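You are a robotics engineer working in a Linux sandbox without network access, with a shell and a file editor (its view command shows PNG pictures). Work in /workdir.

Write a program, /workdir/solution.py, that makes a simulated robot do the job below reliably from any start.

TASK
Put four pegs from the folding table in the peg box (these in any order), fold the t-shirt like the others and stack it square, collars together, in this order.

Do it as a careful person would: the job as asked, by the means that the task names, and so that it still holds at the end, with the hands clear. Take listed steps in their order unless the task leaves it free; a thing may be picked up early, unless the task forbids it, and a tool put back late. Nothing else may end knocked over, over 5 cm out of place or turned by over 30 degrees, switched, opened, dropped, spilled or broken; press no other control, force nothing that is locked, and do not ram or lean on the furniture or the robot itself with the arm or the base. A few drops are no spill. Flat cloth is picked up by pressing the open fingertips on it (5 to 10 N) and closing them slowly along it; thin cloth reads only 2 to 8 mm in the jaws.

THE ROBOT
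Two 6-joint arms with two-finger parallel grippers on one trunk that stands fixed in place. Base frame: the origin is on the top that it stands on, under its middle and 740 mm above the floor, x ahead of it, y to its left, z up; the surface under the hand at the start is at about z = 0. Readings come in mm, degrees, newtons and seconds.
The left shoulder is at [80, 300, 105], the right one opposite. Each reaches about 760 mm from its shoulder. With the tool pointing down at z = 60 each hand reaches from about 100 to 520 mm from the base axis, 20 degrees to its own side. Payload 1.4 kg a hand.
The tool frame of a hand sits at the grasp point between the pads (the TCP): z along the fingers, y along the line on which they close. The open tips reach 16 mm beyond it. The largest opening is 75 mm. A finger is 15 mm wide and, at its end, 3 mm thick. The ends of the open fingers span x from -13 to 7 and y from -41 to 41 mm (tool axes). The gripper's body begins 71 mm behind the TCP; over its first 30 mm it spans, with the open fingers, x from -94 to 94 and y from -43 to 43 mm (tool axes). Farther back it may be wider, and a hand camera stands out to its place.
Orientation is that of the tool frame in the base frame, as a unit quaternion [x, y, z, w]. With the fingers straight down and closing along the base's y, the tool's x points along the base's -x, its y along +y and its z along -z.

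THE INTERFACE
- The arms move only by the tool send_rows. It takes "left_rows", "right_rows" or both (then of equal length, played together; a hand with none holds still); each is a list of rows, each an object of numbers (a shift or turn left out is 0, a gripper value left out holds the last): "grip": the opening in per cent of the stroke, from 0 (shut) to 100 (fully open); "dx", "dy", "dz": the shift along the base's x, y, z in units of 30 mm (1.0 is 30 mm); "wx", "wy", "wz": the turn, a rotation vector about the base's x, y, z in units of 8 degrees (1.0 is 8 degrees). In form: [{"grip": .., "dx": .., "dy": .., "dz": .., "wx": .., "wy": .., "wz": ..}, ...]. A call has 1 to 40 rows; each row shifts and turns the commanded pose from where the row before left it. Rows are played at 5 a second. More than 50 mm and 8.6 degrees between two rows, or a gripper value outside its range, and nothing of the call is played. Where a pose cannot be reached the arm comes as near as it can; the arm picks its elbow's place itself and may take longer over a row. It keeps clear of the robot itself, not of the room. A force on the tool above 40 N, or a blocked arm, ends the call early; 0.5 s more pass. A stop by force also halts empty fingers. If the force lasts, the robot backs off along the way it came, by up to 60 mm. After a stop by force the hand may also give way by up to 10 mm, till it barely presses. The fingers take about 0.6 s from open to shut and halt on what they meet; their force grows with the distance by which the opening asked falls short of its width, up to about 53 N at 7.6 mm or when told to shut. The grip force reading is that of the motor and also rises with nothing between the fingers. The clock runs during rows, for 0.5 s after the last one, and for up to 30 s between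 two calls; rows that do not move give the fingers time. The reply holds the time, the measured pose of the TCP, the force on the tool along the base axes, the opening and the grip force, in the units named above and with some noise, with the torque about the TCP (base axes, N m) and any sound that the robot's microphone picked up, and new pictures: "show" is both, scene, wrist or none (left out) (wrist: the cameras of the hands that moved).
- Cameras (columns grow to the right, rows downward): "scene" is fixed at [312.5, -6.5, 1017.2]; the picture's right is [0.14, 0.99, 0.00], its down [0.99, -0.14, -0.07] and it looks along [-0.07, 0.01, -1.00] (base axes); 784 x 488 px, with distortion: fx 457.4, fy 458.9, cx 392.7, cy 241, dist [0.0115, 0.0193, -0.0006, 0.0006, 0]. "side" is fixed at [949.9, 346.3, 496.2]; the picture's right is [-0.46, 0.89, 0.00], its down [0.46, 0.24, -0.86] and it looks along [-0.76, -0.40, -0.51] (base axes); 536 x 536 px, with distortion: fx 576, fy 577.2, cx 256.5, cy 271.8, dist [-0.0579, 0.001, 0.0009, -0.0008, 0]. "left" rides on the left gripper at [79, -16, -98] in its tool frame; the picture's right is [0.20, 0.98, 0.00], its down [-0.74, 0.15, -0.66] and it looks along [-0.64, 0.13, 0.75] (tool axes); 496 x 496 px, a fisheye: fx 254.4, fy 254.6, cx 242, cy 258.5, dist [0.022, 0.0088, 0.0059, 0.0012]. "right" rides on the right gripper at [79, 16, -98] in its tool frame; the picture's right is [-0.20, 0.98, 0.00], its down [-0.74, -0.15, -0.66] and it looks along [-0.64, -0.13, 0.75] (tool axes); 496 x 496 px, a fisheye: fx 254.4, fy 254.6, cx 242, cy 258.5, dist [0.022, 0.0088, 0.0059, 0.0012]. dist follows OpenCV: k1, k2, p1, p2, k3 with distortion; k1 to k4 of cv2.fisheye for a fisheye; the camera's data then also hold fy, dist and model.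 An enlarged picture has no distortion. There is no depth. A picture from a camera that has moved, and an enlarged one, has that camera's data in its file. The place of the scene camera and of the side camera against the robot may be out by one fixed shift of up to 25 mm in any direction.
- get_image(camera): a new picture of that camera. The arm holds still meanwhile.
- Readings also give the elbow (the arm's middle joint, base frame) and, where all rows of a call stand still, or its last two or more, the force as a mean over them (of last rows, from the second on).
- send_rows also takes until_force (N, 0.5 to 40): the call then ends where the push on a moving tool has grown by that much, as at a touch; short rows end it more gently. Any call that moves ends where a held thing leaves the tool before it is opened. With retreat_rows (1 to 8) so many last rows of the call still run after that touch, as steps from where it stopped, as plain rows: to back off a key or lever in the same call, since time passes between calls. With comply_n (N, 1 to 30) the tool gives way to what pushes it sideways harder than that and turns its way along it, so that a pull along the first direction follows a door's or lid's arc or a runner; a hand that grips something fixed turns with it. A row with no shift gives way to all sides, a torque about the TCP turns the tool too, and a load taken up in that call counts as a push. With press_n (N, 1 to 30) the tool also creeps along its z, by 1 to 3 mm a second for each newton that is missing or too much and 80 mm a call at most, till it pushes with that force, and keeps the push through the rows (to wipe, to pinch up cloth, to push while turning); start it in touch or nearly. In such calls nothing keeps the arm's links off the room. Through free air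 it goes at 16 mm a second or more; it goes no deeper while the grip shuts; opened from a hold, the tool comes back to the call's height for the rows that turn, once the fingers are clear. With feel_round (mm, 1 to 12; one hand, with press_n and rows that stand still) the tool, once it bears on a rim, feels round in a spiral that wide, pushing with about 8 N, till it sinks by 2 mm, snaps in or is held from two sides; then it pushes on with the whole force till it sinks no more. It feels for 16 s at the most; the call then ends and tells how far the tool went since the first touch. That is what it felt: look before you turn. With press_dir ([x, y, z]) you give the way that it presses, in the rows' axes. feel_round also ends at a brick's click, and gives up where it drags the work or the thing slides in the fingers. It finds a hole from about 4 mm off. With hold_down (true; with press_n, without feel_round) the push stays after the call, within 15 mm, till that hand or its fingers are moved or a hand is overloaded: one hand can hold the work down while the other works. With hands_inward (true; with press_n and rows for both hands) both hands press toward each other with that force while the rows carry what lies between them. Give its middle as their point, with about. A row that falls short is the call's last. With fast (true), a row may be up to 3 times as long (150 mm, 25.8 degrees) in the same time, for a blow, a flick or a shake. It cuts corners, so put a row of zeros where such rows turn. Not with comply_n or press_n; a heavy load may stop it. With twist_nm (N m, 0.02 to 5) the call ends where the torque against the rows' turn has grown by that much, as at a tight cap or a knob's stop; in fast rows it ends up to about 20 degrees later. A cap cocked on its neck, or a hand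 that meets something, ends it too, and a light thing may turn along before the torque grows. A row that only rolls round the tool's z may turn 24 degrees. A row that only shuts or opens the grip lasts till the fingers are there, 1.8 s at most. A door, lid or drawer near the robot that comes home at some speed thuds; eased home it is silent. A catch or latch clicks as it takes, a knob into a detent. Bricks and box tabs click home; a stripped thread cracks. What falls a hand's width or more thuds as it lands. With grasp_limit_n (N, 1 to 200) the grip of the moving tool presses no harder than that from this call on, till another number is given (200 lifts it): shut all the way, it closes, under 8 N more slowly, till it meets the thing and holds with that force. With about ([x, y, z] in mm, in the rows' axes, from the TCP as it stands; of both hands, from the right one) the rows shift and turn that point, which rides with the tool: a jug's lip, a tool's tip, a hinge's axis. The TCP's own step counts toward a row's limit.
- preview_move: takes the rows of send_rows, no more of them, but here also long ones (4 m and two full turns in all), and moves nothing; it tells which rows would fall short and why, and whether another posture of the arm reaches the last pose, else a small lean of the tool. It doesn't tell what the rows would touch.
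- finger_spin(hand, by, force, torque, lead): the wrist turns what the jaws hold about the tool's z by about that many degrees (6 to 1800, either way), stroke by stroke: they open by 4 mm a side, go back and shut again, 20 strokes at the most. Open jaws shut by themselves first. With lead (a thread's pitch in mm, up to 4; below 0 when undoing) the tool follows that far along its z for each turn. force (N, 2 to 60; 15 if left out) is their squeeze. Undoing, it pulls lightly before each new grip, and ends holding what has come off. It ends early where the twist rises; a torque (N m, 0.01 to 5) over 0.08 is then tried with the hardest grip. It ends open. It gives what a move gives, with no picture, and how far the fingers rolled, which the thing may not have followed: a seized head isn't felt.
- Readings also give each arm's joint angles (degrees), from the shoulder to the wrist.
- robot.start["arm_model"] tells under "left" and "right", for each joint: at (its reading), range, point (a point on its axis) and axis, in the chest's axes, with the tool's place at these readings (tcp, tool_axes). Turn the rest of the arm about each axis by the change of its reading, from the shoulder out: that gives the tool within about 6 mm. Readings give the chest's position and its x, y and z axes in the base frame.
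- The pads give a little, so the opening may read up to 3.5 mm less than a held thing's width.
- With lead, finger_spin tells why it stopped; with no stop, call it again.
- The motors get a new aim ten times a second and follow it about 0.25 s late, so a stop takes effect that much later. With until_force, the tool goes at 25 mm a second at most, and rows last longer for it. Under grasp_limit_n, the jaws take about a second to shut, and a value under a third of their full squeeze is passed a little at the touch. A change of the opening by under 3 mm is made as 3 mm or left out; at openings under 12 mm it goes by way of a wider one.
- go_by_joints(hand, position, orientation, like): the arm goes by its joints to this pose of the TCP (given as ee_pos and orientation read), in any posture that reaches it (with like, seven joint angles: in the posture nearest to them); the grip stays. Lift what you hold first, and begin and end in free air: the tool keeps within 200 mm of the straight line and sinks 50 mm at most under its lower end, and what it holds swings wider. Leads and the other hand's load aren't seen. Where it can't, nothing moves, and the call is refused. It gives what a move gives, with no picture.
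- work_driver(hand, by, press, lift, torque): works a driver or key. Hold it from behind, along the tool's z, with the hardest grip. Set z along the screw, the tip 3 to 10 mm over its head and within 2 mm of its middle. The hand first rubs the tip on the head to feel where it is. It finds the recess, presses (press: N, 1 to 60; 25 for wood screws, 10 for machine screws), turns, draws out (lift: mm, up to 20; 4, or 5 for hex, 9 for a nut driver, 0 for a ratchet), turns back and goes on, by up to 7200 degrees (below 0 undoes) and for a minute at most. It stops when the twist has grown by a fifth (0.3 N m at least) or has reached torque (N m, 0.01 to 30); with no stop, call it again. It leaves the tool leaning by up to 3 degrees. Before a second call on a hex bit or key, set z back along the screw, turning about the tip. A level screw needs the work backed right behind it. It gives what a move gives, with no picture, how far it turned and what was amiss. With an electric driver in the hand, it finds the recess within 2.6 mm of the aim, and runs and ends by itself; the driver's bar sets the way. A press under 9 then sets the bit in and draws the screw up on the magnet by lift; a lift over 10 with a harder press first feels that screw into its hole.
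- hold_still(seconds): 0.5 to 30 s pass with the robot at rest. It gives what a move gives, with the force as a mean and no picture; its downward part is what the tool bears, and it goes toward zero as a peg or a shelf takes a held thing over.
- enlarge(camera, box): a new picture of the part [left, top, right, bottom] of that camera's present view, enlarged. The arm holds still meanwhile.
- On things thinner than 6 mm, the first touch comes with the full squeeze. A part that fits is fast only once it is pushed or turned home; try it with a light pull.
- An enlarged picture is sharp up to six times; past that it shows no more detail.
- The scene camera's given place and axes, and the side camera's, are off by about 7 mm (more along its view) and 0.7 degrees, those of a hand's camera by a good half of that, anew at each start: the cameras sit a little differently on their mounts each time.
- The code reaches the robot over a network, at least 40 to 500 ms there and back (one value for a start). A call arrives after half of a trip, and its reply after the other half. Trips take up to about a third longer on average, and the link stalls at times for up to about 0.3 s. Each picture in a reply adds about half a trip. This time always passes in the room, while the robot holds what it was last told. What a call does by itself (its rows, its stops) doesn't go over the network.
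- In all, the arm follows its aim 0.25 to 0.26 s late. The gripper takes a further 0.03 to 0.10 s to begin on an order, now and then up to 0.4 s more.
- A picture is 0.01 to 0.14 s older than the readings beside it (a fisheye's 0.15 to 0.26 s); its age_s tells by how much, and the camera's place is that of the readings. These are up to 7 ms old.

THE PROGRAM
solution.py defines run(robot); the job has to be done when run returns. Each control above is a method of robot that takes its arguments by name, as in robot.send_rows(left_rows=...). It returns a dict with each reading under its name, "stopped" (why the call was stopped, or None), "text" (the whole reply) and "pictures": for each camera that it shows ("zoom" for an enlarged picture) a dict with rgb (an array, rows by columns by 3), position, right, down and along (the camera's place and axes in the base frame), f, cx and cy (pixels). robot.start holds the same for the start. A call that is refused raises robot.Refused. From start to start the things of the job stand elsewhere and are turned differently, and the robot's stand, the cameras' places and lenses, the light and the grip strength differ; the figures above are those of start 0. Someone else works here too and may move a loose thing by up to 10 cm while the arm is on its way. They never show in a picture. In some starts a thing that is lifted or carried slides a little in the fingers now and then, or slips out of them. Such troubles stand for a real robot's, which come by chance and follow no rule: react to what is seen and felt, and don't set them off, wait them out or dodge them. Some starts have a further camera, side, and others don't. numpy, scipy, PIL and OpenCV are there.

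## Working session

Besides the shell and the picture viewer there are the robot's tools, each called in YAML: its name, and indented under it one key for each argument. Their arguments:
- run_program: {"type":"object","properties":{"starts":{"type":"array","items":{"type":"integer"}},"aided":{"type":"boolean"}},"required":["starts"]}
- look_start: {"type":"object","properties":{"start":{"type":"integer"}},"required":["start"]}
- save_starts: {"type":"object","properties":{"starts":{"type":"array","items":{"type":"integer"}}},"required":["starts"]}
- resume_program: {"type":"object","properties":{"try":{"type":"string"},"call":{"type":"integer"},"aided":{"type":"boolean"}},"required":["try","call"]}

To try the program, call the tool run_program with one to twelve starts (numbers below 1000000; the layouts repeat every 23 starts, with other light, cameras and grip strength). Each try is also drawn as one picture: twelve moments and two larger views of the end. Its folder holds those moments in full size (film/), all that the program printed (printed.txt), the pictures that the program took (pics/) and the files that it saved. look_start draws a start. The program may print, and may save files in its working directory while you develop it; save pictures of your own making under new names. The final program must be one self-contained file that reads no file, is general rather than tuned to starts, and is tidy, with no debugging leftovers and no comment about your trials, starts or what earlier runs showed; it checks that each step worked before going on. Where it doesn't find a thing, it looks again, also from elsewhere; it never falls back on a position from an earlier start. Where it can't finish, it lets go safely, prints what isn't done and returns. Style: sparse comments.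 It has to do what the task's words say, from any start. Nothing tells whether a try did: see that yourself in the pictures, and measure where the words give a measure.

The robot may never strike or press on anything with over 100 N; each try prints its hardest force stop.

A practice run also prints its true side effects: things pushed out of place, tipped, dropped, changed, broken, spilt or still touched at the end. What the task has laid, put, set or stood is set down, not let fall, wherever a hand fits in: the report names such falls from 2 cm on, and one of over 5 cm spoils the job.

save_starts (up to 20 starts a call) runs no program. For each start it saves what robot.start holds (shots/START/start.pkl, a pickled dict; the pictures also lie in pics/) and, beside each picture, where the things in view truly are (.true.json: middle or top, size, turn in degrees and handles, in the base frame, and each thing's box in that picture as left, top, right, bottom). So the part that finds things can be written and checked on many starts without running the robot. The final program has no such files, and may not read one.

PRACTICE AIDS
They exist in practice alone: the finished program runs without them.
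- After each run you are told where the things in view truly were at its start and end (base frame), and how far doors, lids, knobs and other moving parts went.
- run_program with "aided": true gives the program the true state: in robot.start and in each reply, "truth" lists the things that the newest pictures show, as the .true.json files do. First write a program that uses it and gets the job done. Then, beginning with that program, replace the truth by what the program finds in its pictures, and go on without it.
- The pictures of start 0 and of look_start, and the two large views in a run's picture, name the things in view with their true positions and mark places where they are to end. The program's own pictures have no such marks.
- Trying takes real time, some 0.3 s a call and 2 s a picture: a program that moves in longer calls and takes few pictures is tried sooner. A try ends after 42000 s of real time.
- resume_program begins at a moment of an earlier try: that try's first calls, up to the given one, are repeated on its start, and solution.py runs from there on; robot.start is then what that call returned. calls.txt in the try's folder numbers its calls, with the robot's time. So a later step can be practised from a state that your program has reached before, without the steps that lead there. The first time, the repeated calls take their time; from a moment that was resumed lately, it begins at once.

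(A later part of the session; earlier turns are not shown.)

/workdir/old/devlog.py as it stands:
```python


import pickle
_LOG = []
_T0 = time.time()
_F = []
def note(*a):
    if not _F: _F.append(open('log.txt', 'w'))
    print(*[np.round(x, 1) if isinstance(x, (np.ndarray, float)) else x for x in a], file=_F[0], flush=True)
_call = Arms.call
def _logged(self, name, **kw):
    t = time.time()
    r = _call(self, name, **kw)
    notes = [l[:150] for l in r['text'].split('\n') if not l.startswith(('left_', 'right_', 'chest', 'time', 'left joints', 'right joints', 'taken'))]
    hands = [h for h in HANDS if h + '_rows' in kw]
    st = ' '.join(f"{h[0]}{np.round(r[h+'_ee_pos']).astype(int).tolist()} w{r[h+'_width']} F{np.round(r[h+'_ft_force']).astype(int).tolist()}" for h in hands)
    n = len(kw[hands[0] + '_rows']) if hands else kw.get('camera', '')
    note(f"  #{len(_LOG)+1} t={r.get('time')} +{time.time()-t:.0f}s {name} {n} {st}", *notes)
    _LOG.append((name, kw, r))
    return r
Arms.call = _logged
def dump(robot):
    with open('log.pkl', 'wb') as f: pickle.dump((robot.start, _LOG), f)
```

```bash
cd /workdir && cat src/d_things.py src/e_pegs.py src/f_shirt.py src/devlog.py
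```

```text
BOX = (140.0, 100.0, 40.0)
PILE_TOP = 42.0


def tints(view, z, table=None):
    """Brightness, redness and blueness against the table's wood, and where they are known."""
    rgb, seen = view.plan(z)
    if table is not None:
        seen &= table
    r, g, b = cv2.split(np.log(rgb))
    shades = np.stack([g, r - g, b - g])
    wood = seen & (r > g + 0.1) & (g > b) & (np.abs(GRID - (330, 0)) < 330).all(-1)
    level = np.median(shades[:, wood], 1) if wood.sum() > 200 else (4.7, 0.35, -0.4)
    return (*(shades - np.reshape(level, (3, 1, 1))), seen)


def find_table(views):
    """The table top as [[x0, y0], [x1, y1]]; sides out of view are left open."""
    wood, seen = np.zeros((2, *GRID.shape[:2]), bool)
    for view in views:
        _, red, blue, shown = tints(view, 0.0)
        red, blue = (cv2.GaussianBlur(c, (0, 0), 1.5) for c in (red, blue))
        shown &= ~seen & (view.slant() < 1.6)
        wood |= shown & np.where(blue < -0.3, (red > 0.02) & (red < 0.3), (np.abs(red + 0.25 * blue) < 0.07) & (blue < 0.4))
        seen |= shown
    limits = np.zeros((2, 2))
    for axis, strips in ((0, (-240, -80, 80, 240)), (1, (180, 300, 420, 540, 610))):
        bands = [seen & (np.abs(GRID[..., 1 - axis] - strip) < 35) for strip in strips]
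        counts = np.array([band.sum(1 - axis) for band in bands])
        share = (np.array([(wood & band).sum(1 - axis) for band in bands]) / np.maximum(counts, 20)).max(0)
        share = np.where((counts > 20).sum(0) > 2, share - 0.6, 0.001)
        middle = int(cell_of((330, 0))[axis])
        limits[0, axis] = ORIGIN[axis] + CELL * (middle - np.argmax(np.cumsum(share[middle::-1])))
        limits[1, axis] = ORIGIN[axis] + CELL * (middle + np.argmax(np.cumsum(share[middle:])))
    return limits


def find_box(view, table, guess=None):
    """Centre and yaw of the green box, from its outline."""
    bright, red, blue, seen = tints(view, BOX[2] / 2, grown(table, 30))
    rgb = view.plan(BOX[2] / 2)[0]
    green = seen & (red < -0.3) & (rgb[..., 1] > 1.14 * rgb[..., 2]) & (rgb[..., 1] > 0.97 * rgb[..., 0])
    green = grown(grown(green, -2), 2)
    green &= largest(grown(green, 16), green)
    if green.sum() < 700:
        return None
    cells = np.argwhere(green)
    hull = cv2.convexHull(place_of(cells).astype(np.float32))[:, 0]
    gain = np.where(filled(hull), 1.0, -1.0 * seen).astype(np.float32)
    rows = np.cumsum(gain, 1)

    def loss(x):
        corners = rectangle(x[:2], x[2], *BOX[:2]) - view.place[:2]
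        scales = (view.place[2] - BOX[2] / 2) / (view.place[2] - np.array([0, BOX[2]]))
        outline = cv2.convexHull((view.place[:2] + np.vstack([corners * s for s in scales])).astype(np.float32), clockwise=True)[:, 0]
        ring = np.linspace(outline, np.roll(outline, -1, 0), 41).transpose(1, 0, 2)
        return float((sample(rows, (ring[:, 1:] + ring[:, :-1]) / 2 - (0, CELL / 2)) * np.diff(ring[..., 0])).sum()) * -1

    centre, _, yaw = cv2.minAreaRect(hull)
    starts = [np.r_[centre, yaw + turn] for turn in (0, 45, 90, 135)] + ([np.r_[guess[0], guess[1]]] if guess else [])
    fits = [optimize.minimize(loss, x, method='Nelder-Mead', options=dict(
        initial_simplex=np.vstack([x, x + 10 * np.eye(3)]), xatol=0.3, fatol=5)) for x in starts]
    best = min(fits, key=lambda fit: fit.fun).x
    return best[:2], best[2] if guess is None else guess[1] + wrap(best[2] - guess[1], 180)


def find_pegs(view, table):
    """(centre, yaw) of the pale bars of a peg's size."""
    bright, red, blue, seen = tints(view, 13.0, table)
    smooth = cv2.GaussianBlur(bright, (0, 0), 0.7)
    ground = cv2.medianBlur(np.clip(128 + 80 * smooth, 0, 255).astype(np.uint8), 31)
    contrast = np.where(seen & (np.abs(red + 0.08) < 0.25) & (blue < 0.5), smooth - (ground - 128.0) / 80, 0)
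    labels, count = ndimage.label(grown(grown(contrast > 0.14, 4), -4))
    bare = (np.abs(red) < 0.14) & (np.abs(blue) < 0.45) & (np.abs(bright) < 0.6)
    pegs = []
    for index, window in enumerate(ndimage.find_objects(labels), 1):
        blob = labels[window] == index
        if not 80 < blob.sum() < 900:
            continue
        peak = np.percentile(contrast[window][blob], 85)
        points = GRID[window][blob & (contrast[window] > 0.5 * peak)]
        if peak < 0.22 or len(points) < 50:
            continue
        axis = np.linalg.eigh(np.cov(points.T))[1][:, 1]
        frame = np.array([axis, (-axis[1], axis[0])])
        low, high = np.percentile(points @ frame.T, (0.5, 99.5), axis=0)
        centre = (low + high) / 2 @ frame
        ring = filled(rectangle(centre, heading(axis), 130, 70)) & ~filled(rectangle(centre, heading(axis), 100, 40)) & seen
        if 62 < (high - low)[0] < 98 and 7 < (high - low)[1] < 26 and bare[ring].sum() > 0.45 * ring.sum():
            pegs.append((centre, heading(axis)))
    return pegs


def measure_packet(mask):
    """Centre, yaw, length and width of a folded shirt's outline."""
    points = GRID[mask]
    _, (a, b), yaw = cv2.minAreaRect(points.astype(np.float32))
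    yaw += 0 if a > b else 90
    for _ in range(3):
        along, across = points @ way(yaw), points @ way(yaw + 90)
        stations = along.min() + np.ptp(along) * np.linspace(0.2, 0.8, 9)
        middles = [(c.max() + c.min()) / 2 for c in (across[np.abs(along - s) < 7] for s in stations)]
        yaw += math.degrees(np.polyfit(stations, middles, 1)[0])
    frame = np.array([way(yaw), way(yaw + 90)])
    low, high = np.percentile(points @ frame.T, (0.03, 99.97), axis=0)
    return (low + high) / 2 @ frame, yaw, *(high - low + CELL)


def pile_mask(view, table):
    bright, red, blue, seen = tints(view, PILE_TOP - 8)
    rgb = view.plan(PILE_TOP - 8)[0]
    warm = seen & (rgb[..., 0] > 1.03 * rgb[..., 1]) & (rgb[..., 1] > 1.15 * rgb[..., 2]) & (red > -0.36)
    yellow = np.where(warm, -red - 0.25 * np.maximum(blue, -0.45), 0).astype(np.float32)
    broad = cv2.GaussianBlur(yellow * table, (0, 0), 14)
    mask = (cv2.GaussianBlur(yellow, (0, 0), 0.8) > max(0.06, 0.45 * broad.max())) & grown(table, 40)
    mask = grown(grown(ndimage.binary_fill_holes(grown(grown(mask, 4), -4)), -6), 6)
    return largest(mask, np.maximum(broad - 0.6 * broad.max(), 0)), bright, seen


def find_pile(view, table):
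    """Centre, heading of the collar end, length and width of the pile's top shirt; None if it is cut off."""
    mask, bright, seen = pile_mask(view, table)
    if mask.sum() < 5000 or (grown(mask, 6) & ~seen).sum() > 60:
        return None
    centre, yaw, length, width = measure_packet(mask)
    notch = filled(cv2.convexHull(GRID[mask].astype(np.float32))[:, 0]) & ~mask
    relief = np.abs(cv2.GaussianBlur(bright, (0, 0), 1.5) - cv2.GaussianBlur(bright, (0, 0), 5)) * grown(mask, -22)
    ends = [filled(rectangle(centre + s * way(yaw) * (length / 2 - 45), yaw, 90, 110)) for s in (1, -1)]
    votes = sum((cue[ends[0]].sum() - cue[ends[1]].sum()) / (cue[ends[0] | ends[1]].sum() + floor) for cue, floor in ((notch, 60), (relief, 1)))
    return centre, yaw + (0 if votes > 0 else 180), length, width


SURVEY_POSES = ((230, 100, -50), (420, 130, 30), (330, 240, -10), (330, -110, -100), (490, 110, -85), (210, -50, -45),
                (300, 40, -70), (380, 200, -60), (260, 160, -100))
PEG_SLOTS = ((23, 0, 7), (-23, 0, 7), (0, 0, 9), (0, 28, 23))
SEARCH_SPOTS = ((300, -200), (300, 200), (500, 0), (200, 0), (500, -350), (500, 350), (250, -450), (680, -100))


class Bench:
    """The table as the robot knows it: calibration, the pile, and the work with pegs and box."""

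    def __init__(self, rig):
        self.rig = rig
        self.limits = self.table = None
        self.pile = None
        self.box_home = self.box_aside = None

    def look(self, region=None):
        self.rig.park()
        return self.rig.scene_view(region)

    def survey(self):
        """Relates both arms to the scene camera by the wood grain, then measures the pile."""
        rig = self.rig
        scene = self.look()
        self.mark_table([scene])
        reference, known = scene.grain()
        shots, glances = [], []
        for hand in HANDS:
            matched = 0
            for i, (x, y, yaw) in enumerate(SURVEY_POSES):
                if i >= 6 and matched >= 4:
                    break
                rig.travel({hand: waypoint((x, y * SIDE[hand]), 160, yaw * SIDE[hand])}, opening=0, rest=1)
                glances.append((hand, rig.reading(hand), rig.wrist_view(hand)))
                matches = match_grain(glances[-1][2], reference, known & self.table)
                note('grain', hand, i, None if matches is None else len(matches[0]))  # dev
                if matches is not None:
                    shots.append((*glances[-1], matches))
                    matched += 1
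            rig.park()
        rig.scene_error = adjust(scene, shots, rig.arms, rig.homes)
        note('calibration', rig.scene_error, rig.arms['left'].errors, rig.arms['right'].errors)  # dev
        for hand in HANDS:
            rig.sync(hand, rig.sent[hand])
        views = [scene.moved(rig.scene_error)] + [view.on_arm(rig.arms[h], *reading) for h, reading, view in glances]
        self.mark_table(views)
        self.measure_pile(views)

    def mark_table(self, views):
        self.limits = find_table(views)
        self.table = ((GRID > self.limits[0]) & (GRID < self.limits[1])).all(-1)
        note('table', self.limits.ravel())  # dev

    def measure_pile(self, views):
        masks = [pile_mask(view, self.table)[0] for view in views]
        spots = [GRID[m].mean(0) for m in sorted(masks, key=lambda m: abs(m.sum() - 10000))[:2] if m.sum() > 400]
        for spot in spots + [np.array(s, float) for s in SEARCH_SPOTS]:
            for radius in (150, 180, 210):
                view = self.rig.peek(spot, radius)
                if view is None:
                    break
                pile = find_pile(view, self.table)
                note('pile', spot, pile)  # dev
                if pile and dist(pile[0], spot) < 45 and 150 < pile[3] < pile[2] < 300:
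                    self.pile = pile
                    return
                mask = pile_mask(view, self.table)[0]
                if mask.sum() < 1500:
                    break
                spot = GRID[mask].mean(0)

    def search(self, finder):
        """What a finder makes of the scene picture or, failing that, of wrist pictures round the table."""
        found = finder(self.look())
        for spot in SEARCH_SPOTS:
            if found or not sample(self.table, np.array([spot], float))[0]:
                continue
            view = self.rig.peek(np.array(spot, float), 170)
            found = view and finder(view)
        return found

    def locate_box(self):
        box = self.search(lambda view: find_box(view, self.table))
        if not box:
            raise Failed('the peg box was not found')
        return box

    def loose_pegs(self, view, box):
        taken = filled(rectangle(*box, *BOX[:2]))
        for arm in self.rig.arms.values():
            taken |= filled(rectangle(arm.base + (0, 130 * arm.side), 0, 130, 380))
        if self.pile:
            taken |= grown(filled(rectangle(*self.pile)), 12)
        return [peg for peg in find_pegs(view, self.table) if sample(taken, peg[0][None])[0] < 0.5]

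    def stow_pegs(self):
        stowed, tries, box = 0, [], None
        for _ in range(14):
            view = self.look()
            box = find_box(view, self.table, box) or self.locate_box()
            pegs = self.loose_pegs(view, box)
            note('pegs', stowed, box, pegs)  # dev
            if not pegs and stowed >= 4:
                return
            pegs = pegs or self.search(lambda v: self.loose_pegs(v, box))
            if not pegs:
                break
            peg = min(pegs, key=lambda p: dist(p[0], box[0]) + 500 * sum(dist(p[0], t) < 20 for t in tries))
            earlier = sum(dist(peg[0], t) < 20 for t in tries)
            tries.append(peg[0])
            stowed += self.stow(peg, box, PEG_SLOTS[min(stowed, 3)], view, earlier)
        if stowed < 4:
            raise Failed(f'only {stowed} of the four pegs are in the box')

    def grips(self, hand, p, closing, opening, height, tilts=(0,)):
        """(cost, waypoint) of the ways to stand the fingertips at a height over p, closing along a heading."""
        arm, found = self.rig.arms[hand], []
        for yaw, lean, tilt in itertools.product(arm.yaws(p, closing), range(-36, 37, 6), tilts):
            w = waypoint(p, 0, yaw, lean * way(yaw) + tilt * way(yaw + 90))
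            w[2] = height + tip_drop(w, opening)
            if arm.margin(w) > 4 and arm.margin(raised(w, w[2] + 25)) > 2:
                found.append((abs(lean) + 2.5 * abs(tilt) + 0.03 * abs(yaw - arm.radial(p)) + 0.01 * arm.span(p), w))
        return sorted(found, key=lambda option: option[0])

    def carried(self, hand, pick, start, goal, rise):
        """Waypoints that bring a thing, held at pick, from the pose start to the pose goal or its half turn."""
        arm, found = self.rig.arms[hand], []
        for turn in wrap(goal[1] - start[1], 180) + np.array([0, -180, 180]):
            spin = rot_z(turn)[:2, :2]
            w = waypoint(goal[0] + spin @ (pick[:2] - start[0]), pick[2] + rise, pick[3] + turn, spin @ pick[4:])
            if abs(w[3] - arm.radial(w)) < 114 and arm.margin(w) > 4:
                found.append(w)
        return found

    def plan_peg(self, peg, goals, skip):
        """Hand, pick and place for the first of the goals that the arms can serve."""
        refused = set()
        for (goal, rise), shift in itertools.product(goals, (0, 24, -24)):
            picks = [(cost, hand, pick) for hand in HANDS for cost, pick in
                     self.grips(hand, peg[0] + shift * way(peg[1]), peg[1] + 90, 36, 2, (0, 7, -7, 14, -14))]
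            options = [(cost + 0.02 * abs(place[3] - pick[3]), hand, pick, place) for cost, hand, pick in picks
                       if (hand, *pick) not in refused for place in self.carried(hand, pick, peg, goal, rise)]
            options.sort(key=lambda option: option[0])
            for _, hand, pick, place in options[2 * skip:][:14]:
                inward = pick - np.r_[9 * unit(pick[:2] - self.rig.arms[hand].base), 4, 0, 0, 0]
                path = [raised(pick, 90), inward, pick, raised(pick, 90), raised(place, 90), place]
                if self.rig.can_follow({hand: path}):
                    return hand, pick, place, goal
                if not self.rig.can_follow({hand: path[:3]}):
                    refused.add((hand, *pick))
        return None

    def stow(self, peg, box, slot, view, skip):
        """Brings a peg into the box, or to a free spot that both hands reach. Returns whether it is in the box."""
        rig = self.rig

        def seat(box):
            return box[0] + slot[0] * way(box[1] + 90), box[1] + slot[1]

        _, red, blue, seen = tints(view, 0.0, self.table)
        taken = ~seen | (np.abs(red) > 0.2)
        for centre, yaw in find_pegs(view, self.table):
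            taken |= filled(rectangle(centre, yaw, 90, 30))
        room = ndimage.distance_transform_edt(~grown(grown(taken, -3), 3)) * CELL
        free = GRID.reshape(-1, 2)[np.argmax(np.minimum(room, 90) - 0.15 * np.linalg.norm(GRID - (280, 0), axis=-1))]
        goals = [(seat(box), slot[2])] + [((free, yaw), 1) for yaw in (0, 60, 120)]
        plan = self.plan_peg(peg, goals, skip) or self.plan_peg(peg, goals, 0)
        note('plan', plan)  # dev
        if plan is None:
            return False
        hand, pick, place, goal = plan
        to_box = goal is goals[0][0]
        rig.travel({hand: raised(pick, 85)}, opening=38, rest=1)
        others = [p[0] for p in find_pegs(view, self.table) if dist(p[0], peg[0]) > 5]
        close = [p[0] - peg[0] for p in find_pegs(rig.wrist_view(hand), self.table)
                 if dist(p[0], peg[0]) < 130 and all(dist(p[0], other) > 20 for other in others)]
        note('hover', close)  # dev
        if close and min(map(np.linalg.norm, close)) > 14 and not skip:
            return False
        rig.move({hand: raised(pick, 45)}, speed=150)
        rig.move({hand: raised(pick, pick[2] - 7)}, speed=45, rest=1)
        note('touch', rig.pos(hand) - pick[:3])  # dev
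        if rig.pos(hand)[2] > pick[2] + 9:
            rig.move({hand: raised(pick, 85)})
            return False
        rig.move({hand: raised(pick, rig.pos(hand)[2] + 1)}, speed=45)
        rig.jaws(hand, 0)
        if not 8 < rig.width(hand) < 24:
            rig.jaws(hand, 38)
            return False
        heap = grown(shirt_mask(view, self.table, 50.0), 60)
        way_over = np.array(rig.arms[hand].route(pick, place, 0))[:, :2]
        height = 145 if sample(heap, np.linspace(way_over[:-1], way_over[1:], 6)).any() else 85
        rig.move({hand: rig.arms[hand].route(pick, place, height) + [raised(place, 85)]}, rest=1)
        if to_box and rig.width(hand) > 8:
            now = find_box(rig.wrist_view(hand), self.table, box)
            note('box', now and (now[0] - box[0], wrap(now[1] - box[1], 180)))  # dev
            if now and (dist(now[0], box[0]) > 9 or abs(wrap(now[1] - box[1], 180)) > 8):
                box = self.locate_box()
                options = self.carried(hand, pick, peg, seat(box), slot[2])
                to_box = bool(options)
                place = options[0] if options else raised(pick, pick[2] + 1)
                rig.travel({hand: raised(place, 85)}, rest=1)
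        if rig.width(hand) < 8:
            return False
        rig.move({hand: raised(place, 62)}, speed=120)
        seated = rig.move({hand: place}, speed=50, rest=1)
        held, sunk = rig.width(hand), rig.pos(hand)[2] - place[2]
        note('place', seated, held, sunk)  # dev
        rig.jaws(hand, held + 7)
        rig.move({hand: rig.here(hand, 80)}, speed=150)
        return to_box and held > 8

    def plan_drag(self, box, stations):
        """Hand and waypoints that drag the box by a wall through poses (centre, yaw or None)."""
        options = []
        for hand, side in itertools.product(HANDS, (0, 90, 180, 270)):
            wall = box[0] + way(box[1] + side) * (BOX[side % 180 // 90] / 2 - 4)
            for cost, pick in self.grips(hand, wall, box[1] + side, 8, 24, (0, 6, -6)):
                for end in self.carried(hand, pick, box, stations[-1], 0):
                    path = [pick]
                    for centre, yaw in stations:
                        turn = (end[3] - pick[3]) * (yaw == stations[-1][1])
                        spin = rot_z(turn)[:2, :2]
                        path.append(waypoint(centre + spin @ (pick[:2] - box[0]), pick[2], pick[3] + turn, spin @ pick[4:]))
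                    options.append((cost + 0.05 * abs(end[3] - pick[3]) + 10 * (side % 180 > 0), hand, path))
        options.sort(key=lambda option: option[0])
        for _, hand, path in options[:30]:
            if min(map(self.rig.arms[hand].margin, path)) > 3 and self.rig.can_follow({hand: [raised(path[0], 95)] + path + [raised(path[-1], 95)]}):
                return hand, path
        return None

    def drag_box(self, box, stations):
        """Returns the box's pose after one attempt."""
        rig = self.rig
        plan = self.plan_drag(box, stations)
        note('drag', box, stations, plan)  # dev
        if plan is None:
            return box
        hand, path = plan
        rig.park([OTHER[hand]])
        rig.travel({hand: raised(path[0], 95)}, opening=26, rest=1)
        now = find_box(rig.wrist_view(hand), self.table, box)
        note('box', now and (now[0] - box[0], wrap(now[1] - box[1], 180)))  # dev
        if now and dist(now[0], box[0]) > 12:
            return now
        if rig.move({hand: [raised(path[0], 68), path[0]]}, speed=90, rest=1):
            rig.jaws(hand, 0, grasp_limit_n=25)
            if 2 < rig.width(hand) < 15:
                rig.move({hand: path[1:]}, speed=130, rest=1)
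            rig.jaws(hand, 22, grasp_limit_n=200)
        rig.move({hand: rig.here(hand, 95)}, speed=150, rest=1)
        return find_box(rig.wrist_view(hand), self.table, stations[-1]) or self.locate_box()

    def clear_box(self):
        """Slides the box beside the trunk, to make room for the shirt."""
        box = self.box_home = self.locate_box()
        x = max(self.limits[0, 0], -45) + BOX[0] / 2 + 6
        for attempt in range(5):
            y = math.copysign(124, box[0][1] * (1 if attempt < 3 else -1))
            goal = np.array([x, y])
            if dist(box[0], goal) < 14 and abs(wrap(box[1], 180)) < 10:
                break
            stations = [(goal + (140, 0), 0.0)] if dist(box[0], goal) > 45 else []
            if 45 < dist(box[0], goal) < 150:
                stations.insert(0, (goal + (150, 0), None))
            box = self.drag_box(box, stations + [(goal, 0.0)])
            self.box_aside = box
        note('box aside', box)  # dev
        if box[0][0] > 70:
            raise Failed('the peg box could not be moved out of the way')

    def restore_box(self):
        box, home = self.box_aside, self.box_home
        for attempt in range(6):
            if box is None or dist(box[0], home[0]) < 15 and abs(wrap(box[1] - home[1], 180)) < 10:
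                self.box_aside = None
                note('box home', box, home)  # dev
                return
            stations = [(np.array([190.0, box[0][1]]), None)] if box[0][0] < 130 else []
            if attempt % 2 and dist(box[0], home[0]) > 60:
                stations.append((np.array([260.0, (box[0][1] + home[0][1]) / 2]), box[1]))
            else:
                stations.append(home)
            box = self.box_aside = self.drag_box(box, stations)
        raise Failed('the peg box is not back in its place')


def shirt_mask(view, table, z=3.0):
    rgb, seen = view.plan(z)
    r, g, b = cv2.split(rgb)
    loose = seen & table & (b > r + 6) & (b > 0.95 * g)
    return largest(grown(grown(loose, -2), 2), (b > 1.35 * r) & loose)


import pickle, time
_LOG = []
_F = []
def _fmt(x):
    if isinstance(x, np.ndarray): return np.round(x, 1).tolist()
    if isinstance(x, (float, np.floating)): return round(float(x), 2)
    if isinstance(x, (list, tuple)): return [_fmt(y) for y in x]
    if isinstance(x, dict): return {k: _fmt(y) for k, y in x.items()}
    return x
def note(*a):
    if not _F: _F.append(open('log.txt', 'w'))
    print(*[_fmt(x) for x in a], file=_F[0], flush=True)
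    if not str(a[0]).startswith('  #'): _LOG.append(('note', a, {}))
_call = Rig.call
_N = [0]
def _logged(self, name, **kw):
    t = time.time()
    r = _call(self, name, **kw)
    _N[0] += 1
    notes = [l[:170] for l in r['text'].split('\n') if not l.startswith(('left_', 'right_', 'chest', 'time', 'left joints', 'right joints', 'taken', 'stops so far'))]
    hands = [h for h in HANDS if h + '_rows' in kw and h + '_ee_pos' in r]
    st = ' '.join(f"{h[0]}{np.round(self.pos(h)).astype(int).tolist()} w{r[h+'_width']} F{np.round(r[h+'_ft_force']).astype(int).tolist()}" for h in hands)
    n = len(kw[hands[0] + '_rows']) if hands else kw.get('camera', '')
    note(f"  #{_N[0]} t={r.get('time')} +{time.time()-t:.0f}s {name} {n} {st}", *notes)
    for x in r.get('truth') or []:
        if x['name'] == 'blue t-shirt' and name != 'preview_move' and r.get('pictures'): note('  # shirt', np.array(x['own_corners']).astype(int).tolist(), x['neck'], x['lies_open'])
    _LOG.append((name, kw, dict(r, call=_N[0], errors={h: self.arms[h].errors.copy() for h in HANDS}, scene_error=self.scene_error.copy(), aim={h: self.aim[h].copy() for h in HANDS},
                 reading={h: self.reading(h) for h in HANDS}, widths={h: self.width(h) for h in HANDS})))
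    return r
Rig.call = _logged
def dump(robot):
    with open('log.pkl', 'wb') as f: pickle.dump((robot.start, _LOG), f)
```

```bash
cd /workdir && cat sim/cloth.py sim/fake.py sim/t0.py
```

```text
import numpy as np,cv2,math
from scipy.spatial import Delaunay,cKDTree
from jit import jit
f32=np.float32
@jit
def pairs(X:'F',U:'F',n:'i',R:'f',near:'f',head:'I',nxt:'I',P:'I',cnt:'I'):
    for k in range(16384): head[k]=-1
    m=0; inv=0.5/R
    for i in range(0,n,4):
        x=X[i]; y=X[i+1]; z=X[i+2]; u=U[i]; v=U[i+1]
        a=int((x+4000.)*inv-0.5); b=int((y+4000.)*inv-0.5); c=int((z+4000.)*inv-0.5)
        for q in range(8):
            j=head[((a+(q&1))*1103+(b+((q>>1)&1))*53+(c+(q>>2))*7919)&16383]
            while j>=0:
                dx=X[j]-x; dy=X[j+1]-y; dz=X[j+2]-z
                if dx*dx+dy*dy+dz*dz<R*R:
                    du=U[j]-u; dv=U[j+1]-v
                    if du*du+dv*dv>near*near and m<399990:
                        P[m]=i; P[m+1]=j; m+=2
                j=nxt[j]
        h=(int((x+4000.)*inv)*1103+int((y+4000.)*inv)*53+int((z+4000.)*inv)*7919)&16383
        nxt[i]=head[h]; head[h]=i
    cnt[0]=m
@jit
def steps(X:'F',O:'F',n:'i',E:'I',L:'F',ne:'i',B:'I',nb:'i',P:'I',npair:'i',A:'I',AT:'F',AV:'F',na:'i',T:'F',TL:'F',nt:'i',OB:'F',no:'i',
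          ns:'i',g:'f',damp:'f',kb:'f',D:'f',mu:'f',mus:'f',soft:'f',visc:'f'):
    for it in range(ns):
        for i in range(0,n,4):
            x=X[i]; X[i]=x+(x-O[i])*damp; O[i]=x
            x=X[i+1]; X[i+1]=x+(x-O[i+1])*damp; O[i+1]=x
            x=X[i+2]; X[i+2]=x+(x-O[i+2])*damp-g; O[i+2]=x
        for k in range(0,nb,3):
            i=B[k]; j=B[k+1]; l=B[k+2]
            d=(X[i]+X[l]-2.*X[j])*(kb+visc)-(O[i]+O[l]-2.*O[j])*visc; X[i]-=d; X[l]-=d; X[j]+=d+d
            d=(X[i+1]+X[l+1]-2.*X[j+1])*(kb+visc)-(O[i+1]+O[l+1]-2.*O[j+1])*visc; X[i+1]-=d; X[l+1]-=d; X[j+1]+=d+d
            d=(X[i+2]+X[l+2]-2.*X[j+2])*(kb+visc)-(O[i+2]+O[l+2]-2.*O[j+2])*visc; X[i+2]-=d; X[l+2]-=d; X[j+2]+=d+d
        for k in range(ne):
            i=E[k+k]; j=E[k+k+1]
            dx=X[j]-X[i]; dy=X[j+1]-X[i+1]; dz=X[j+2]-X[i+2]
            s=0.5-0.5*L[k]/sqrt(dx*dx+dy*dy+dz*dz+1e-6); s=max(s,s*soft)
            dx*=s; dy*=s; dz*=s
            X[i]+=dx; X[i+1]+=dy; X[i+2]+=dz; X[j]-=dx; X[j+1]-=dy; X[j+2]-=dz
        for k in range(0,npair,2):
            i=P[k]; j=P[k+1]
            dx=X[j]-X[i]; dy=X[j+1]-X[i+1]; dz=X[j+2]-X[i+2]; r=dx*dx+dy*dy+dz*dz
            if r<D*D:
                r=sqrt(r+1e-6); pen=0.25*(D-r); r=1./r
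                vx=dx-O[j]+O[i]; vy=dy-O[j+1]+O[i+1]; vz=dz-O[j+2]+O[i+2]
                fr=min(0.25,mus*pen/sqrt(vx*vx+vy*vy+vz*vz+1e-12)); s=pen*r
                dx=dx*s-vx*fr; dy=dy*s-vy*fr; dz=dz*s-vz*fr
                X[i]-=dx; X[i+1]-=dy; X[i+2]-=dz; X[j]+=dx; X[j+1]+=dy; X[j+2]+=dz
        for t in range(nt):
            T[6*t]+=T[6*t+3]; T[6*t+1]+=T[6*t+4]; T[6*t+2]+=T[6*t+5]; x=T[6*t]; y=T[6*t+1]; z=T[6*t+2]
            for i in range(0,n,4):
                dx=X[i]-x; dy=X[i+1]-y; dz=X[i+2]-z; r=dx*dx+dy*dy+dz*dz; s=TL[i+t]
                if r>s*s:
                    s=0.5*(s/sqrt(r)-1.); X[i]+=dx*s; X[i+1]+=dy*s; X[i+2]+=dz*s
        for k in range(na):
            i=A[k]; j=3*k
            AT[j]+=AV[j]; AT[j+1]+=AV[j+1]; AT[j+2]+=AV[j+2]; X[i]=AT[j]; X[i+1]=AT[j+1]; X[i+2]=AT[j+2]
        for i in range(0,n,4):
            z=X[i+2]
            if z<46.:
                for t in range(0,no,7):
                    pen=OB[t+6]-z
                    if pen>0.:
                        dx=X[i]-OB[t]; dy=X[i+1]-OB[t+1]; u=dx*OB[t+2]+dy*OB[t+3]; v=dy*OB[t+2]-dx*OB[t+3]
                        pu=OB[t+4]-abs(u); pv=OB[t+5]-abs(v)
                        if pu>0. and pv>0. and pen<45.:
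                            if pen<pu and pen<pv:
                                vx=X[i]-O[i]; vy=X[i+1]-O[i+1]; fr=min(1.,mu*pen/sqrt(vx*vx+vy*vy+1e-12))
                                X[i]-=vx*fr; X[i+1]-=vy*fr; z=OB[t+6]; X[i+2]=z
                            elif pu<pv:
                                s=pu*u/abs(u); X[i]+=s*OB[t+2]; X[i+1]+=s*OB[t+3]
                            else:
                                s=pv*v/abs(v); X[i]-=s*OB[t+3]; X[i+1]+=s*OB[t+2]
                if z<-700.: X[i+2]=-700.
HALF=[(0,16),(30,12),(55,0),(162,35),(250,80),(190,150),(162,145),(155,400)]
def outline(): h=np.array(HALF,float); return np.vstack([h,h[:0:-1]*(-1,1)])
class Cloth:
    def __init__(s,a=8.,c=10.,mu=0.6,mus=0.25,dt=0.000625,air=2.5,soft=0.25,seed=0):
        s.__dict__.update(a=a,c=c,mu=mu,mus=mus,dt=dt,air=air,soft=soft)
        poly=outline().astype(f32); I=[];U=[]
        for r in range(-1,70):
            for q in range(-70,70):
                p=((q+r/2)*a,400-r*a*0.866)
                d=cv2.pointPolygonTest(poly,p,True)
                if d>-0.35*a: I.append((r,q)); U.append(p)
        U=np.array(U); ix={k:i for i,k in enumerate(I)}; E=[];B=[];T=[]
        for dr,dq in((0,1),(1,0),(1,-1)):
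            for par in range(3):
                for (r,q),i in ix.items():
                    if (q if dr==0 else r)%3!=par: continue
                    j=ix.get((r+dr,q+dq)); k=ix.get((r-dr,q-dq))
                    if j is not None: E.append((i,j))
                    if j is not None and k is not None: B.append((k,i,j))
        for (r,q),i in ix.items():
            for u,v in(((r,q+1),(r+1,q)),((r+1,q),(r+1,q-1))):
                if u in ix and v in ix: T.append((i,ix[u],ix[v]))
        s.n=len(U); s.U=np.zeros((s.n,4),f32); s.U[:,:2]=U; s.uv=U; E=np.array(E); s.tri=np.array(T)
        s.E=(4*E).astype(np.int32); s.L=np.linalg.norm(U[E[:,0]]-U[E[:,1]],axis=1).astype(f32); s.B=(4*np.array(B)).astype(np.int32)
        s.X=np.zeros((s.n,4),f32); s.O=s.X.copy(); s.head=np.zeros(16384,np.int32); s.nxt=np.zeros(4*s.n,np.int32); s.P=np.zeros(400000,np.int32); s.cnt=np.zeros(1,np.int32)
        s.D=0.8*a; s.set_obstacles([(305,140,0,350,520,0)]); s.held={}; s.age=1e9; s.X0=s.X.copy()
    def set_obstacles(s,obs): s.OB=np.array([(x,y,math.cos(math.radians(a)),math.sin(math.radians(a)),l,w,h+2) for x,y,a,l,w,h in obs],f32)
    @property
    def p(s): return s.X[:,:3]
    def place(s,p): s.X[:,:3]=p; s.O[:]=s.X; s.age=1e9
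    def near(s,uv): return int(np.argmin(np.linalg.norm(s.uv-uv,axis=1)))
    def advance(s,dur,targets={}):
        """targets: key -> (ids, end positions); moved linearly over dur."""
        ns=int(round(dur/s.dt)); ids=np.concatenate([t[0] for t in targets.values()]+[np.zeros(0,int)])
        AT=s.X[ids,:3].copy(); AV=((np.vstack([t[1] for t in targets.values()]+[np.zeros((0,3))])-AT)/ns).astype(f32); A=(4*ids).astype(np.int32)
        T=np.zeros((2,6),f32); TL=np.zeros((s.n,4),f32)
        for k,(key,(i,e)) in enumerate(targets.items()):
            if s.held.get(key,(None,))[0] is not i: s.held[key]=(i,cKDTree(s.uv[i]).query(s.uv)[0]*1.02+10)
            T[k,:3]=s.X[i,:3].mean(0); T[k,3:]=(e.mean(0)-T[k,:3])/ns; TL[:,k]=s.held[key][1]
        for k in range(0,ns,4):
            d=s.X-s.X0
            if s.age>200 or np.abs(d).max()>2.2:
                pairs(s.X,s.U,4*s.n,s.D+3.2,1.2*s.a,s.head,s.nxt,s.P,s.cnt); s.X0[:]=s.X; s.age=0
            s.age+=1
            steps(s.X,s.O,4*s.n,s.E,s.L,len(s.L),s.B,s.B.size,s.P,int(s.cnt[0]),A,AT,AV,len(A),T,TL,len(targets),s.OB,s.OB.size,
                  min(4,ns-k),9810*s.dt**2,1-s.air*s.dt,s.c**3*9810/s.a**4*s.dt**2*0.89,s.D,s.mu,s.mus,s.soft,0.004)
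    def speed(s): return float(np.percentile(np.abs(s.X-s.O).max(1),99.5)/s.dt)
import sys,os; sys.path.insert(0,'/workdir/tmp'); sys.path.insert(0,'/workdir/sim')
from common import *
from cloth import Cloth,outline
from scipy.spatial.transform import Rotation as Rot
import math
H=('left','right')
def layout(n):
    T={t['name']:t for c in('left','right','scene') for t in truth(n,c)}
    y=T.get('folded yellow t-shirt'); short=y['centre'][0]>620
    lim=np.array([[-50,-350],[950,350]]) if short else np.array([[-50,{3:-460,21:-460,6:-560,13:-560}.get(n%23,-358)],[650,0]],float)
    if not short: lim[1,1]=lim[0,1]+1000
    return lim,(np.array(y['centre'][:2]),y['yaw']+90,219.,181.),np.array(T['blue t-shirt']['centre'][:2]),np.array(T['blue t-shirt']['own_corners'][3][:2])
def wy(d): return np.array([math.cos(math.radians(d)),math.sin(math.radians(d))])
class Fake:
    class Refused(Exception): pass
    def __init__(s,n,seed=0,heap='sleeve',noise=2.5,**kw):
        s.rng=np.random.default_rng(seed); s.start=load(n); s.lim,s.pile,hc,tip=layout(n); s.t=0; s.awake=0; s.film=[]; s.events=[]
        s.c=c=Cloth(**kw); m=s.lim.mean(0); d=(s.lim[1]-s.lim[0])/2
        c.set_obstacles([(*m,0,*d,0)])
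        s.cmd={h:(np.array(s.start[h+'_ee_pos'],float),Rot.from_quat(s.start[h+'_orientation'])) for h in H}
        s.pose=dict(s.cmd); s.w={h:75. for h in H}; s.wc=dict(s.w); s.hold={h:None for h in H}; s.err={h:s.rng.normal(0,noise,3)*(1,1,.5) for h in H}
        s.home={h:s.cmd[h] for h in H}; s.sleep=False; s.rec=False
        if heap in('sleeve','random'): s.make_heap(hc,tip,heap,seed)
        c.set_obstacles([(*m,0,*d,0),(*s.pile[0],s.pile[1],110,91,42)])
    def make_heap(s,hc,tip,kind,seed):
        c=s.c; f=f'/workdir/sim/heaps/{kind}{seed%12}.npy'; r=np.random.default_rng(seed%12)
        if not os.path.exists(f):
            OB=c.OB; c.set_obstacles([(0,0,0,2000,2000,0)])
            uv=(242,85) if kind=='sleeve' else c.uv[r.integers(c.n)]
            c.place(np.c_[c.uv-uv,np.full(c.n,3)]); i=np.argsort(np.linalg.norm(c.uv-uv,axis=1))[:3]; p0=c.p[i].copy(); a=r.uniform(0,6.3); k=r.uniform(4,9)
            for j in range(90): c.advance(.02,{'a':(i,p0+(0,0,6.2*j))})
            for j in range(200):
                t=j/199; R=60*min(1,4*t); c.advance(.02,{'a':(i,p0+(R*math.cos(a+k*t),R*math.sin(a+k*t),552-490*t))})
            p0=c.p[i].copy(); m=c.p.mean(0); d=p0.mean(0)[:2]-m[:2]; d/=np.linalg.norm(d); e=np.r_[m[:2]+d*135,8]-p0.mean(0)
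            if kind=='sleeve':
                for j in range(40): c.advance(.02,{'a':(i,p0+e*(j+1)/40)})
            for j in range(50): c.advance(.02)
            os.makedirs('/workdir/sim/heaps',exist_ok=True); np.save(f,c.p); c.OB=OB
        p=np.load(f); p[:,:2]-=p[:,:2].mean(0); d=p[c.near((250,80)),:2]; e=tip-hc
        p[:,:2]=p[:,:2]@Rot.from_euler('z',math.atan2(e[1],e[0])-math.atan2(d[1],d[0])).as_matrix()[:2,:2].T+hc
        q=(p[:,:2]-s.pile[0])@np.array([wy(s.pile[1]),wy(s.pile[1]+90)]).T; away=hc-s.pile[0]; away/=np.linalg.norm(away)
        for _ in range(40):
            if (np.abs((p[:,:2]-s.pile[0])@np.array([wy(s.pile[1]),wy(s.pile[1]+90)]).T)<(125,106)).all(1).any(): p[:,:2]+=5*away
        c.place(p); s.sleep=True
    def flat(s,origin,head,front_up=False):
        c=s.c; c.place(np.c_[origin+(400-c.uv[:,1:])*wy(head)+c.uv[:,:1]*wy(head+90)*(-1 if front_up else 1),np.full(c.n,2.)]); s.sleep=True
    def ground(s,p):
        q=(p[:2]-s.pile[0])@np.array([wy(s.pile[1]),wy(s.pile[1]+90)]).T
        return 42 if (np.abs(q)<(110,91)).all() else 0
    def tick(s,cmd,wc):
        c=s.c; P={}; s.t+=.02
        for h in H:
            p,R=cmd[h]; p=p+s.err[h]; M=R.as_matrix(); low=16*-M[2,2]+6*abs(M[2,0])+(s.w[h]/2+2)*abs(M[2,1]); g=s.ground(p+16*M[:,2])
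            if p[2]-low<g+1: p=np.r_[p[:2],g+1+low]
            P[h]=[p,M]
        if all(s.hold[h] for h in H):
            (i,a),(j,b)=[(s.hold[h]['ids'],P[h][0]+s.hold[h]['now']@P[h][1].T) for h in H]
            ex=np.linalg.norm(a[:,None]-b,axis=2)-1.015*np.linalg.norm(c.uv[i][:,None]-c.uv[j],axis=2)
            if ex.max()>0:
                d=b.mean(0)-a.mean(0); d*=ex.max()/2/np.linalg.norm(d); P['left'][0]=P['left'][0]+d; P['right'][0]=P['right'][0]-d
        T={}; near=False
        for h in H:
            p,M=P[h]; s.pose[h]=(p-s.err[h],cmd[h][1]); k=s.hold[h]; w=s.w[h]
            near|=p[2]<220 and np.abs(c.p-p).max(1).min()<90
            if wc[h]<w-.1 and k is None and near and w>8 and p[2]-s.ground(p)<50:
                q=(c.p-p)@M; tips=p+16*M[:,2]; rel=c.p-tips; ex=np.cross(M[:,1],(0,0,1)); ex/=np.linalg.norm(ex)
                ids=np.nonzero((np.abs(rel@ex)<8.5)&(np.abs(q[:,1])<w/2+2)&(rel[:,2]>-3)&(rel[:,2]<32))[0]
                if len(ids)>=3 and np.ptp(q[ids,1])>7:
                    q=q[ids]; y=q[:,1]; mid=(y.max()+y.min())/2; half=np.ptp(y)/2; zz=rel[ids,2]-rel[ids,2].min(); e=q.copy()
                    top=zz.max(); e[:,1]=np.clip((y-mid)/6,-1,1)*(3+(top-zz)*.7); e+=np.outer(half-np.abs(y-mid),M[2])*.9
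                    k=s.hold[h]=dict(ids=ids,a=q,b=e,w0=w,wid=max(2.2,2.2*len(ids)/9),now=q); s.events.append((round(s.t,1),h,'pinch',len(ids),np.round(c.uv[ids].mean(0)),np.round(np.ptp(c.uv[ids],axis=0))))
            s.w[h]=w=max(w+np.clip(wc[h]-w,-2.5,2.5),k['wid'] if k else 0)
            if k:
                if wc[h]>k['wid']+4 and wc[h]>=w and k.get('shut'): s.hold[h]=None
                else:
                    f=np.clip((k['w0']-w)/max(k['w0']-k['wid'],1),0,1); k['shut']=k.get('shut') or f>.95
                    k['now']=k['a']+(k['b']-k['a'])*f; t=p+k['now']@M.T; t[:,2]=np.maximum(t[:,2],2); T[h]=(k['ids'],t)
        if T: s.sleep=False
        if near or not s.sleep: s.awake+=.02
        if not s.sleep:
            c.advance(.02,T)
            s.still=getattr(s,'still',0)+1 if not T and (c.speed()<25 or not near) else 0
            if s.still>25: s.sleep=True; c.O[:]=c.X
            if s.rec and int(round(s.t/.02))%s.rec==0: s.film.append((s.t,c.p.copy(),{h:P[h][0] for h in H}))
    def reply(s,**pics):
        r=dict(time=round(s.t,1),stopped=None,text='',pictures=pics)
        for h in H: r.update({h+'_ee_pos':s.pose[h][0].tolist(),h+'_orientation':s.pose[h][1].as_quat().tolist(),h+'_width':round(float(s.w[h]),1),h+'_ft_force':[0,0,0]})
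        return r
    def send_rows(s,fast=False,**kw):
        n=max(len(kw.get(h+'_rows',[])) for h in H); assert 1<=n<=40; K={}; G={}
        for h in H:
            K[h]=[s.cmd[h]]; G[h]=[]
            for r in kw.get(h+'_rows',[{}]*n):
                d=30*np.array([r.get(k,0) for k in('dx','dy','dz')]); a=8*np.array([r.get(k,0) for k in('wx','wy','wz')])
                assert np.linalg.norm(d)<=(150 if fast else 50) and np.linalg.norm(a)<=(25.8 if fast else 8.6),(d,a)
                K[h].append((K[h][-1][0]+d,Rot.from_rotvec(a,degrees=True)*K[h][-1][1])); s.wc[h]=r['grip']*.75 if 'grip' in r else s.wc[h]; G[h].append(s.wc[h])
            s.cmd[h]=K[h][-1]; assert len(G[h])==n
        W0=dict(s.w); N=10*n+38
        if s.sleep and all(min(k[0][2] for k in K[h])>130 for h in H) and not any(s.hold.values()):
            s.t+=N*.02; s.pose=dict(s.cmd); s.w=dict(s.wc); return s.reply()
        t=(np.arange(N)+1)/10; P={}
        from scipy.spatial.transform import Slerp
        for h in H:
            pp=np.array([k[0] for k in K[h]]); ts=[np.clip(t-1.25+o,0,n) for o in(-.5,0,.5)]
            P[h]=(np.mean([np.stack([np.interp(u,range(n+1),pp[:,j]) for j in range(3)],1) for u in ts],0),Slerp(range(n+1),Rot.concatenate([k[1] for k in K[h]]))(ts[1]))
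        for i in range(N): s.tick({h:(P[h][0][i],P[h][1][i]) for h in H},{h:G[h][min(n-1,(i-5)//10)] if i>=5 else (W0[h] if not s.hold[h] else 0) for h in H})
        return s.reply()
    def hold_still(s,seconds):
        for i in range(int(seconds/.02)): s.tick(s.cmd,s.wc)
        return s.reply()
    def preview_move(s,**kw): return dict(text='ok')
    def render(s,cam,shape):
        v,u=np.indices(shape); a=(u-cam['cx'])/cam['f']; b=(v-cam['cy'])/cam.get('fy',cam['f']); r=np.hypot(a,b)+1e-9; k=cam.get('dist')
        if cam.get('model')=='fisheye':
            t=r/(1+k[0]*r*r); t=r/(1+k[0]*t*t+k[1]*t**4); d=np.stack([a/r*np.sin(t),b/r*np.sin(t),np.cos(t)],-1)
        else:
            g=1 if k is None else 1+k[0]*r*r+k[1]*r**4; d=np.stack([a/g,b/g,np.ones(shape)],-1)
        d=d@np.stack([cam['right'],cam['down'],cam['along']]); o=np.array(cam['position'],float); sl=d[...,:2]/np.maximum(-d[...,2:],1e-3)
        p=o[:2]+sl*o[2]; im=np.where(((p>s.lim[0])&(p<s.lim[1])).all(-1)[...,None],(160,118,85),(150,150,140)).astype(np.uint8)
        q=(o[:2]+sl*(o[2]-36)-s.pile[0])@np.array([wy(s.pile[1]),wy(s.pile[1]+90)]).T; au=np.abs(q[...,1])
        im[(au<90.5)&(q[...,0]>-109.5)&(q[...,0]<109.5-np.interp(au,[0,30,55,91],[14,11,0,14]))]=(235,185,60)
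        c=s.c; P=c.p.astype(float); uv=np.round(np.clip(project(cam,P),-2000,2000)*16).astype(np.int32); T=c.tri
        n=np.cross(P[T[:,1]]-P[T[:,0]],P[T[:,2]]-P[T[:,0]]); n/=np.linalg.norm(n,axis=1)[:,None]+1e-9; m=P[T].mean(1); front=((o-m)*n).sum(1)*s.FRONT>0
        col=(0.5+0.5*np.abs(n[:,2]))[:,None]*(90,145,215); tu=c.uv[T].mean(1); col[front&(np.abs(tu[:,0])<12)&(tu[:,1]>28)&(tu[:,1]<42)]=(200,40,50)
        if s.debug: col[front]*=(1,1.25,.9); col[tu[:,1]>388]*=.6; col[np.abs(tu[:,0])>165]*=(1.7,1,1)
        for i in np.argsort(-np.linalg.norm(m-o,axis=1)):
            if m[i,2]>-30: cv2.fillConvexPoly(im,uv[T[i]],col[i].tolist(),8,4)
        return cv2.GaussianBlur(im,(0,0),.6)
    FRONT=-1; debug=False
    def get_image(s,camera):
        p=dict(s.start['pictures'][camera])
        if camera!='scene':
            R=(s.pose[camera][1]*s.home[camera][1].inv()).as_matrix()
            p['position']=s.pose[camera][0]+R@(np.array(p['position'])-s.home[camera][0])
            for k in('right','down','along'): p[k]=R@np.array(p[k])
        p['rgb']=s.render(p,p['rgb'].shape[:2]); return dict(pictures={camera:p},text='')
    def enlarge(s,camera,box):
        p={k:v for k,v in s.start['pictures'][camera].items() if k not in('dist','fy','model')}; z=min(784/(box[2]-box[0]),488/(box[3]-box[1]))
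        p.update(f=p['f']*z,cx=(p['cx']-(box[0]+box[2])/2)*z+392,cy=(p['cy']-(box[1]+box[3])/2)*z+244); p['rgb']=s.render(p,(488,784))
        return dict(pictures={'zoom':p},text='')
    def overview(s,size=300,side=False):
        k=size/860; cam=dict(position=[400,0,5000],right=[0,-1,0],down=[-1,0,0],along=[0,0,-1],f=5000*k,cx=size*.55,cy=size*.5)
        if side: cam=dict(position=[400+3500,0,3700],right=[0,1,0],down=[.707,0,-.707],along=[-.707,0,-.707],f=5000*k,cx=size*.55,cy=size*.5)
        s.debug=True; im=s.render(cam,(size,int(size*1.1))); s.debug=False; return im
from cloth import *
import time
c=Cloth(); print(c.n,len(c.L),len(c.B))
c.place(np.c_[c.uv[:,1]+150,c.uv[:,0],np.full(c.n,3)])
i=np.array([c.near((240,85)),c.near((232,85))]); p0=c.p[i].copy()
t=time.time()
for k in range(150): c.advance(0.02,{'a':(i,p0+np.array([100,-240,600])*min(1,(k+1)/100))})
print(time.time()-t,c.p.min(0),c.p.max(0),c.cnt,c.speed())
t=time.time()
for k in range(150): c.advance(0.02,{'a':(i,p0+np.array([100,-240,600-4*k]))})
for k in range(50): c.advance(0.02)
print(time.time()-t,c.p.min(0),c.p.max(0),c.cnt,c.speed())
```

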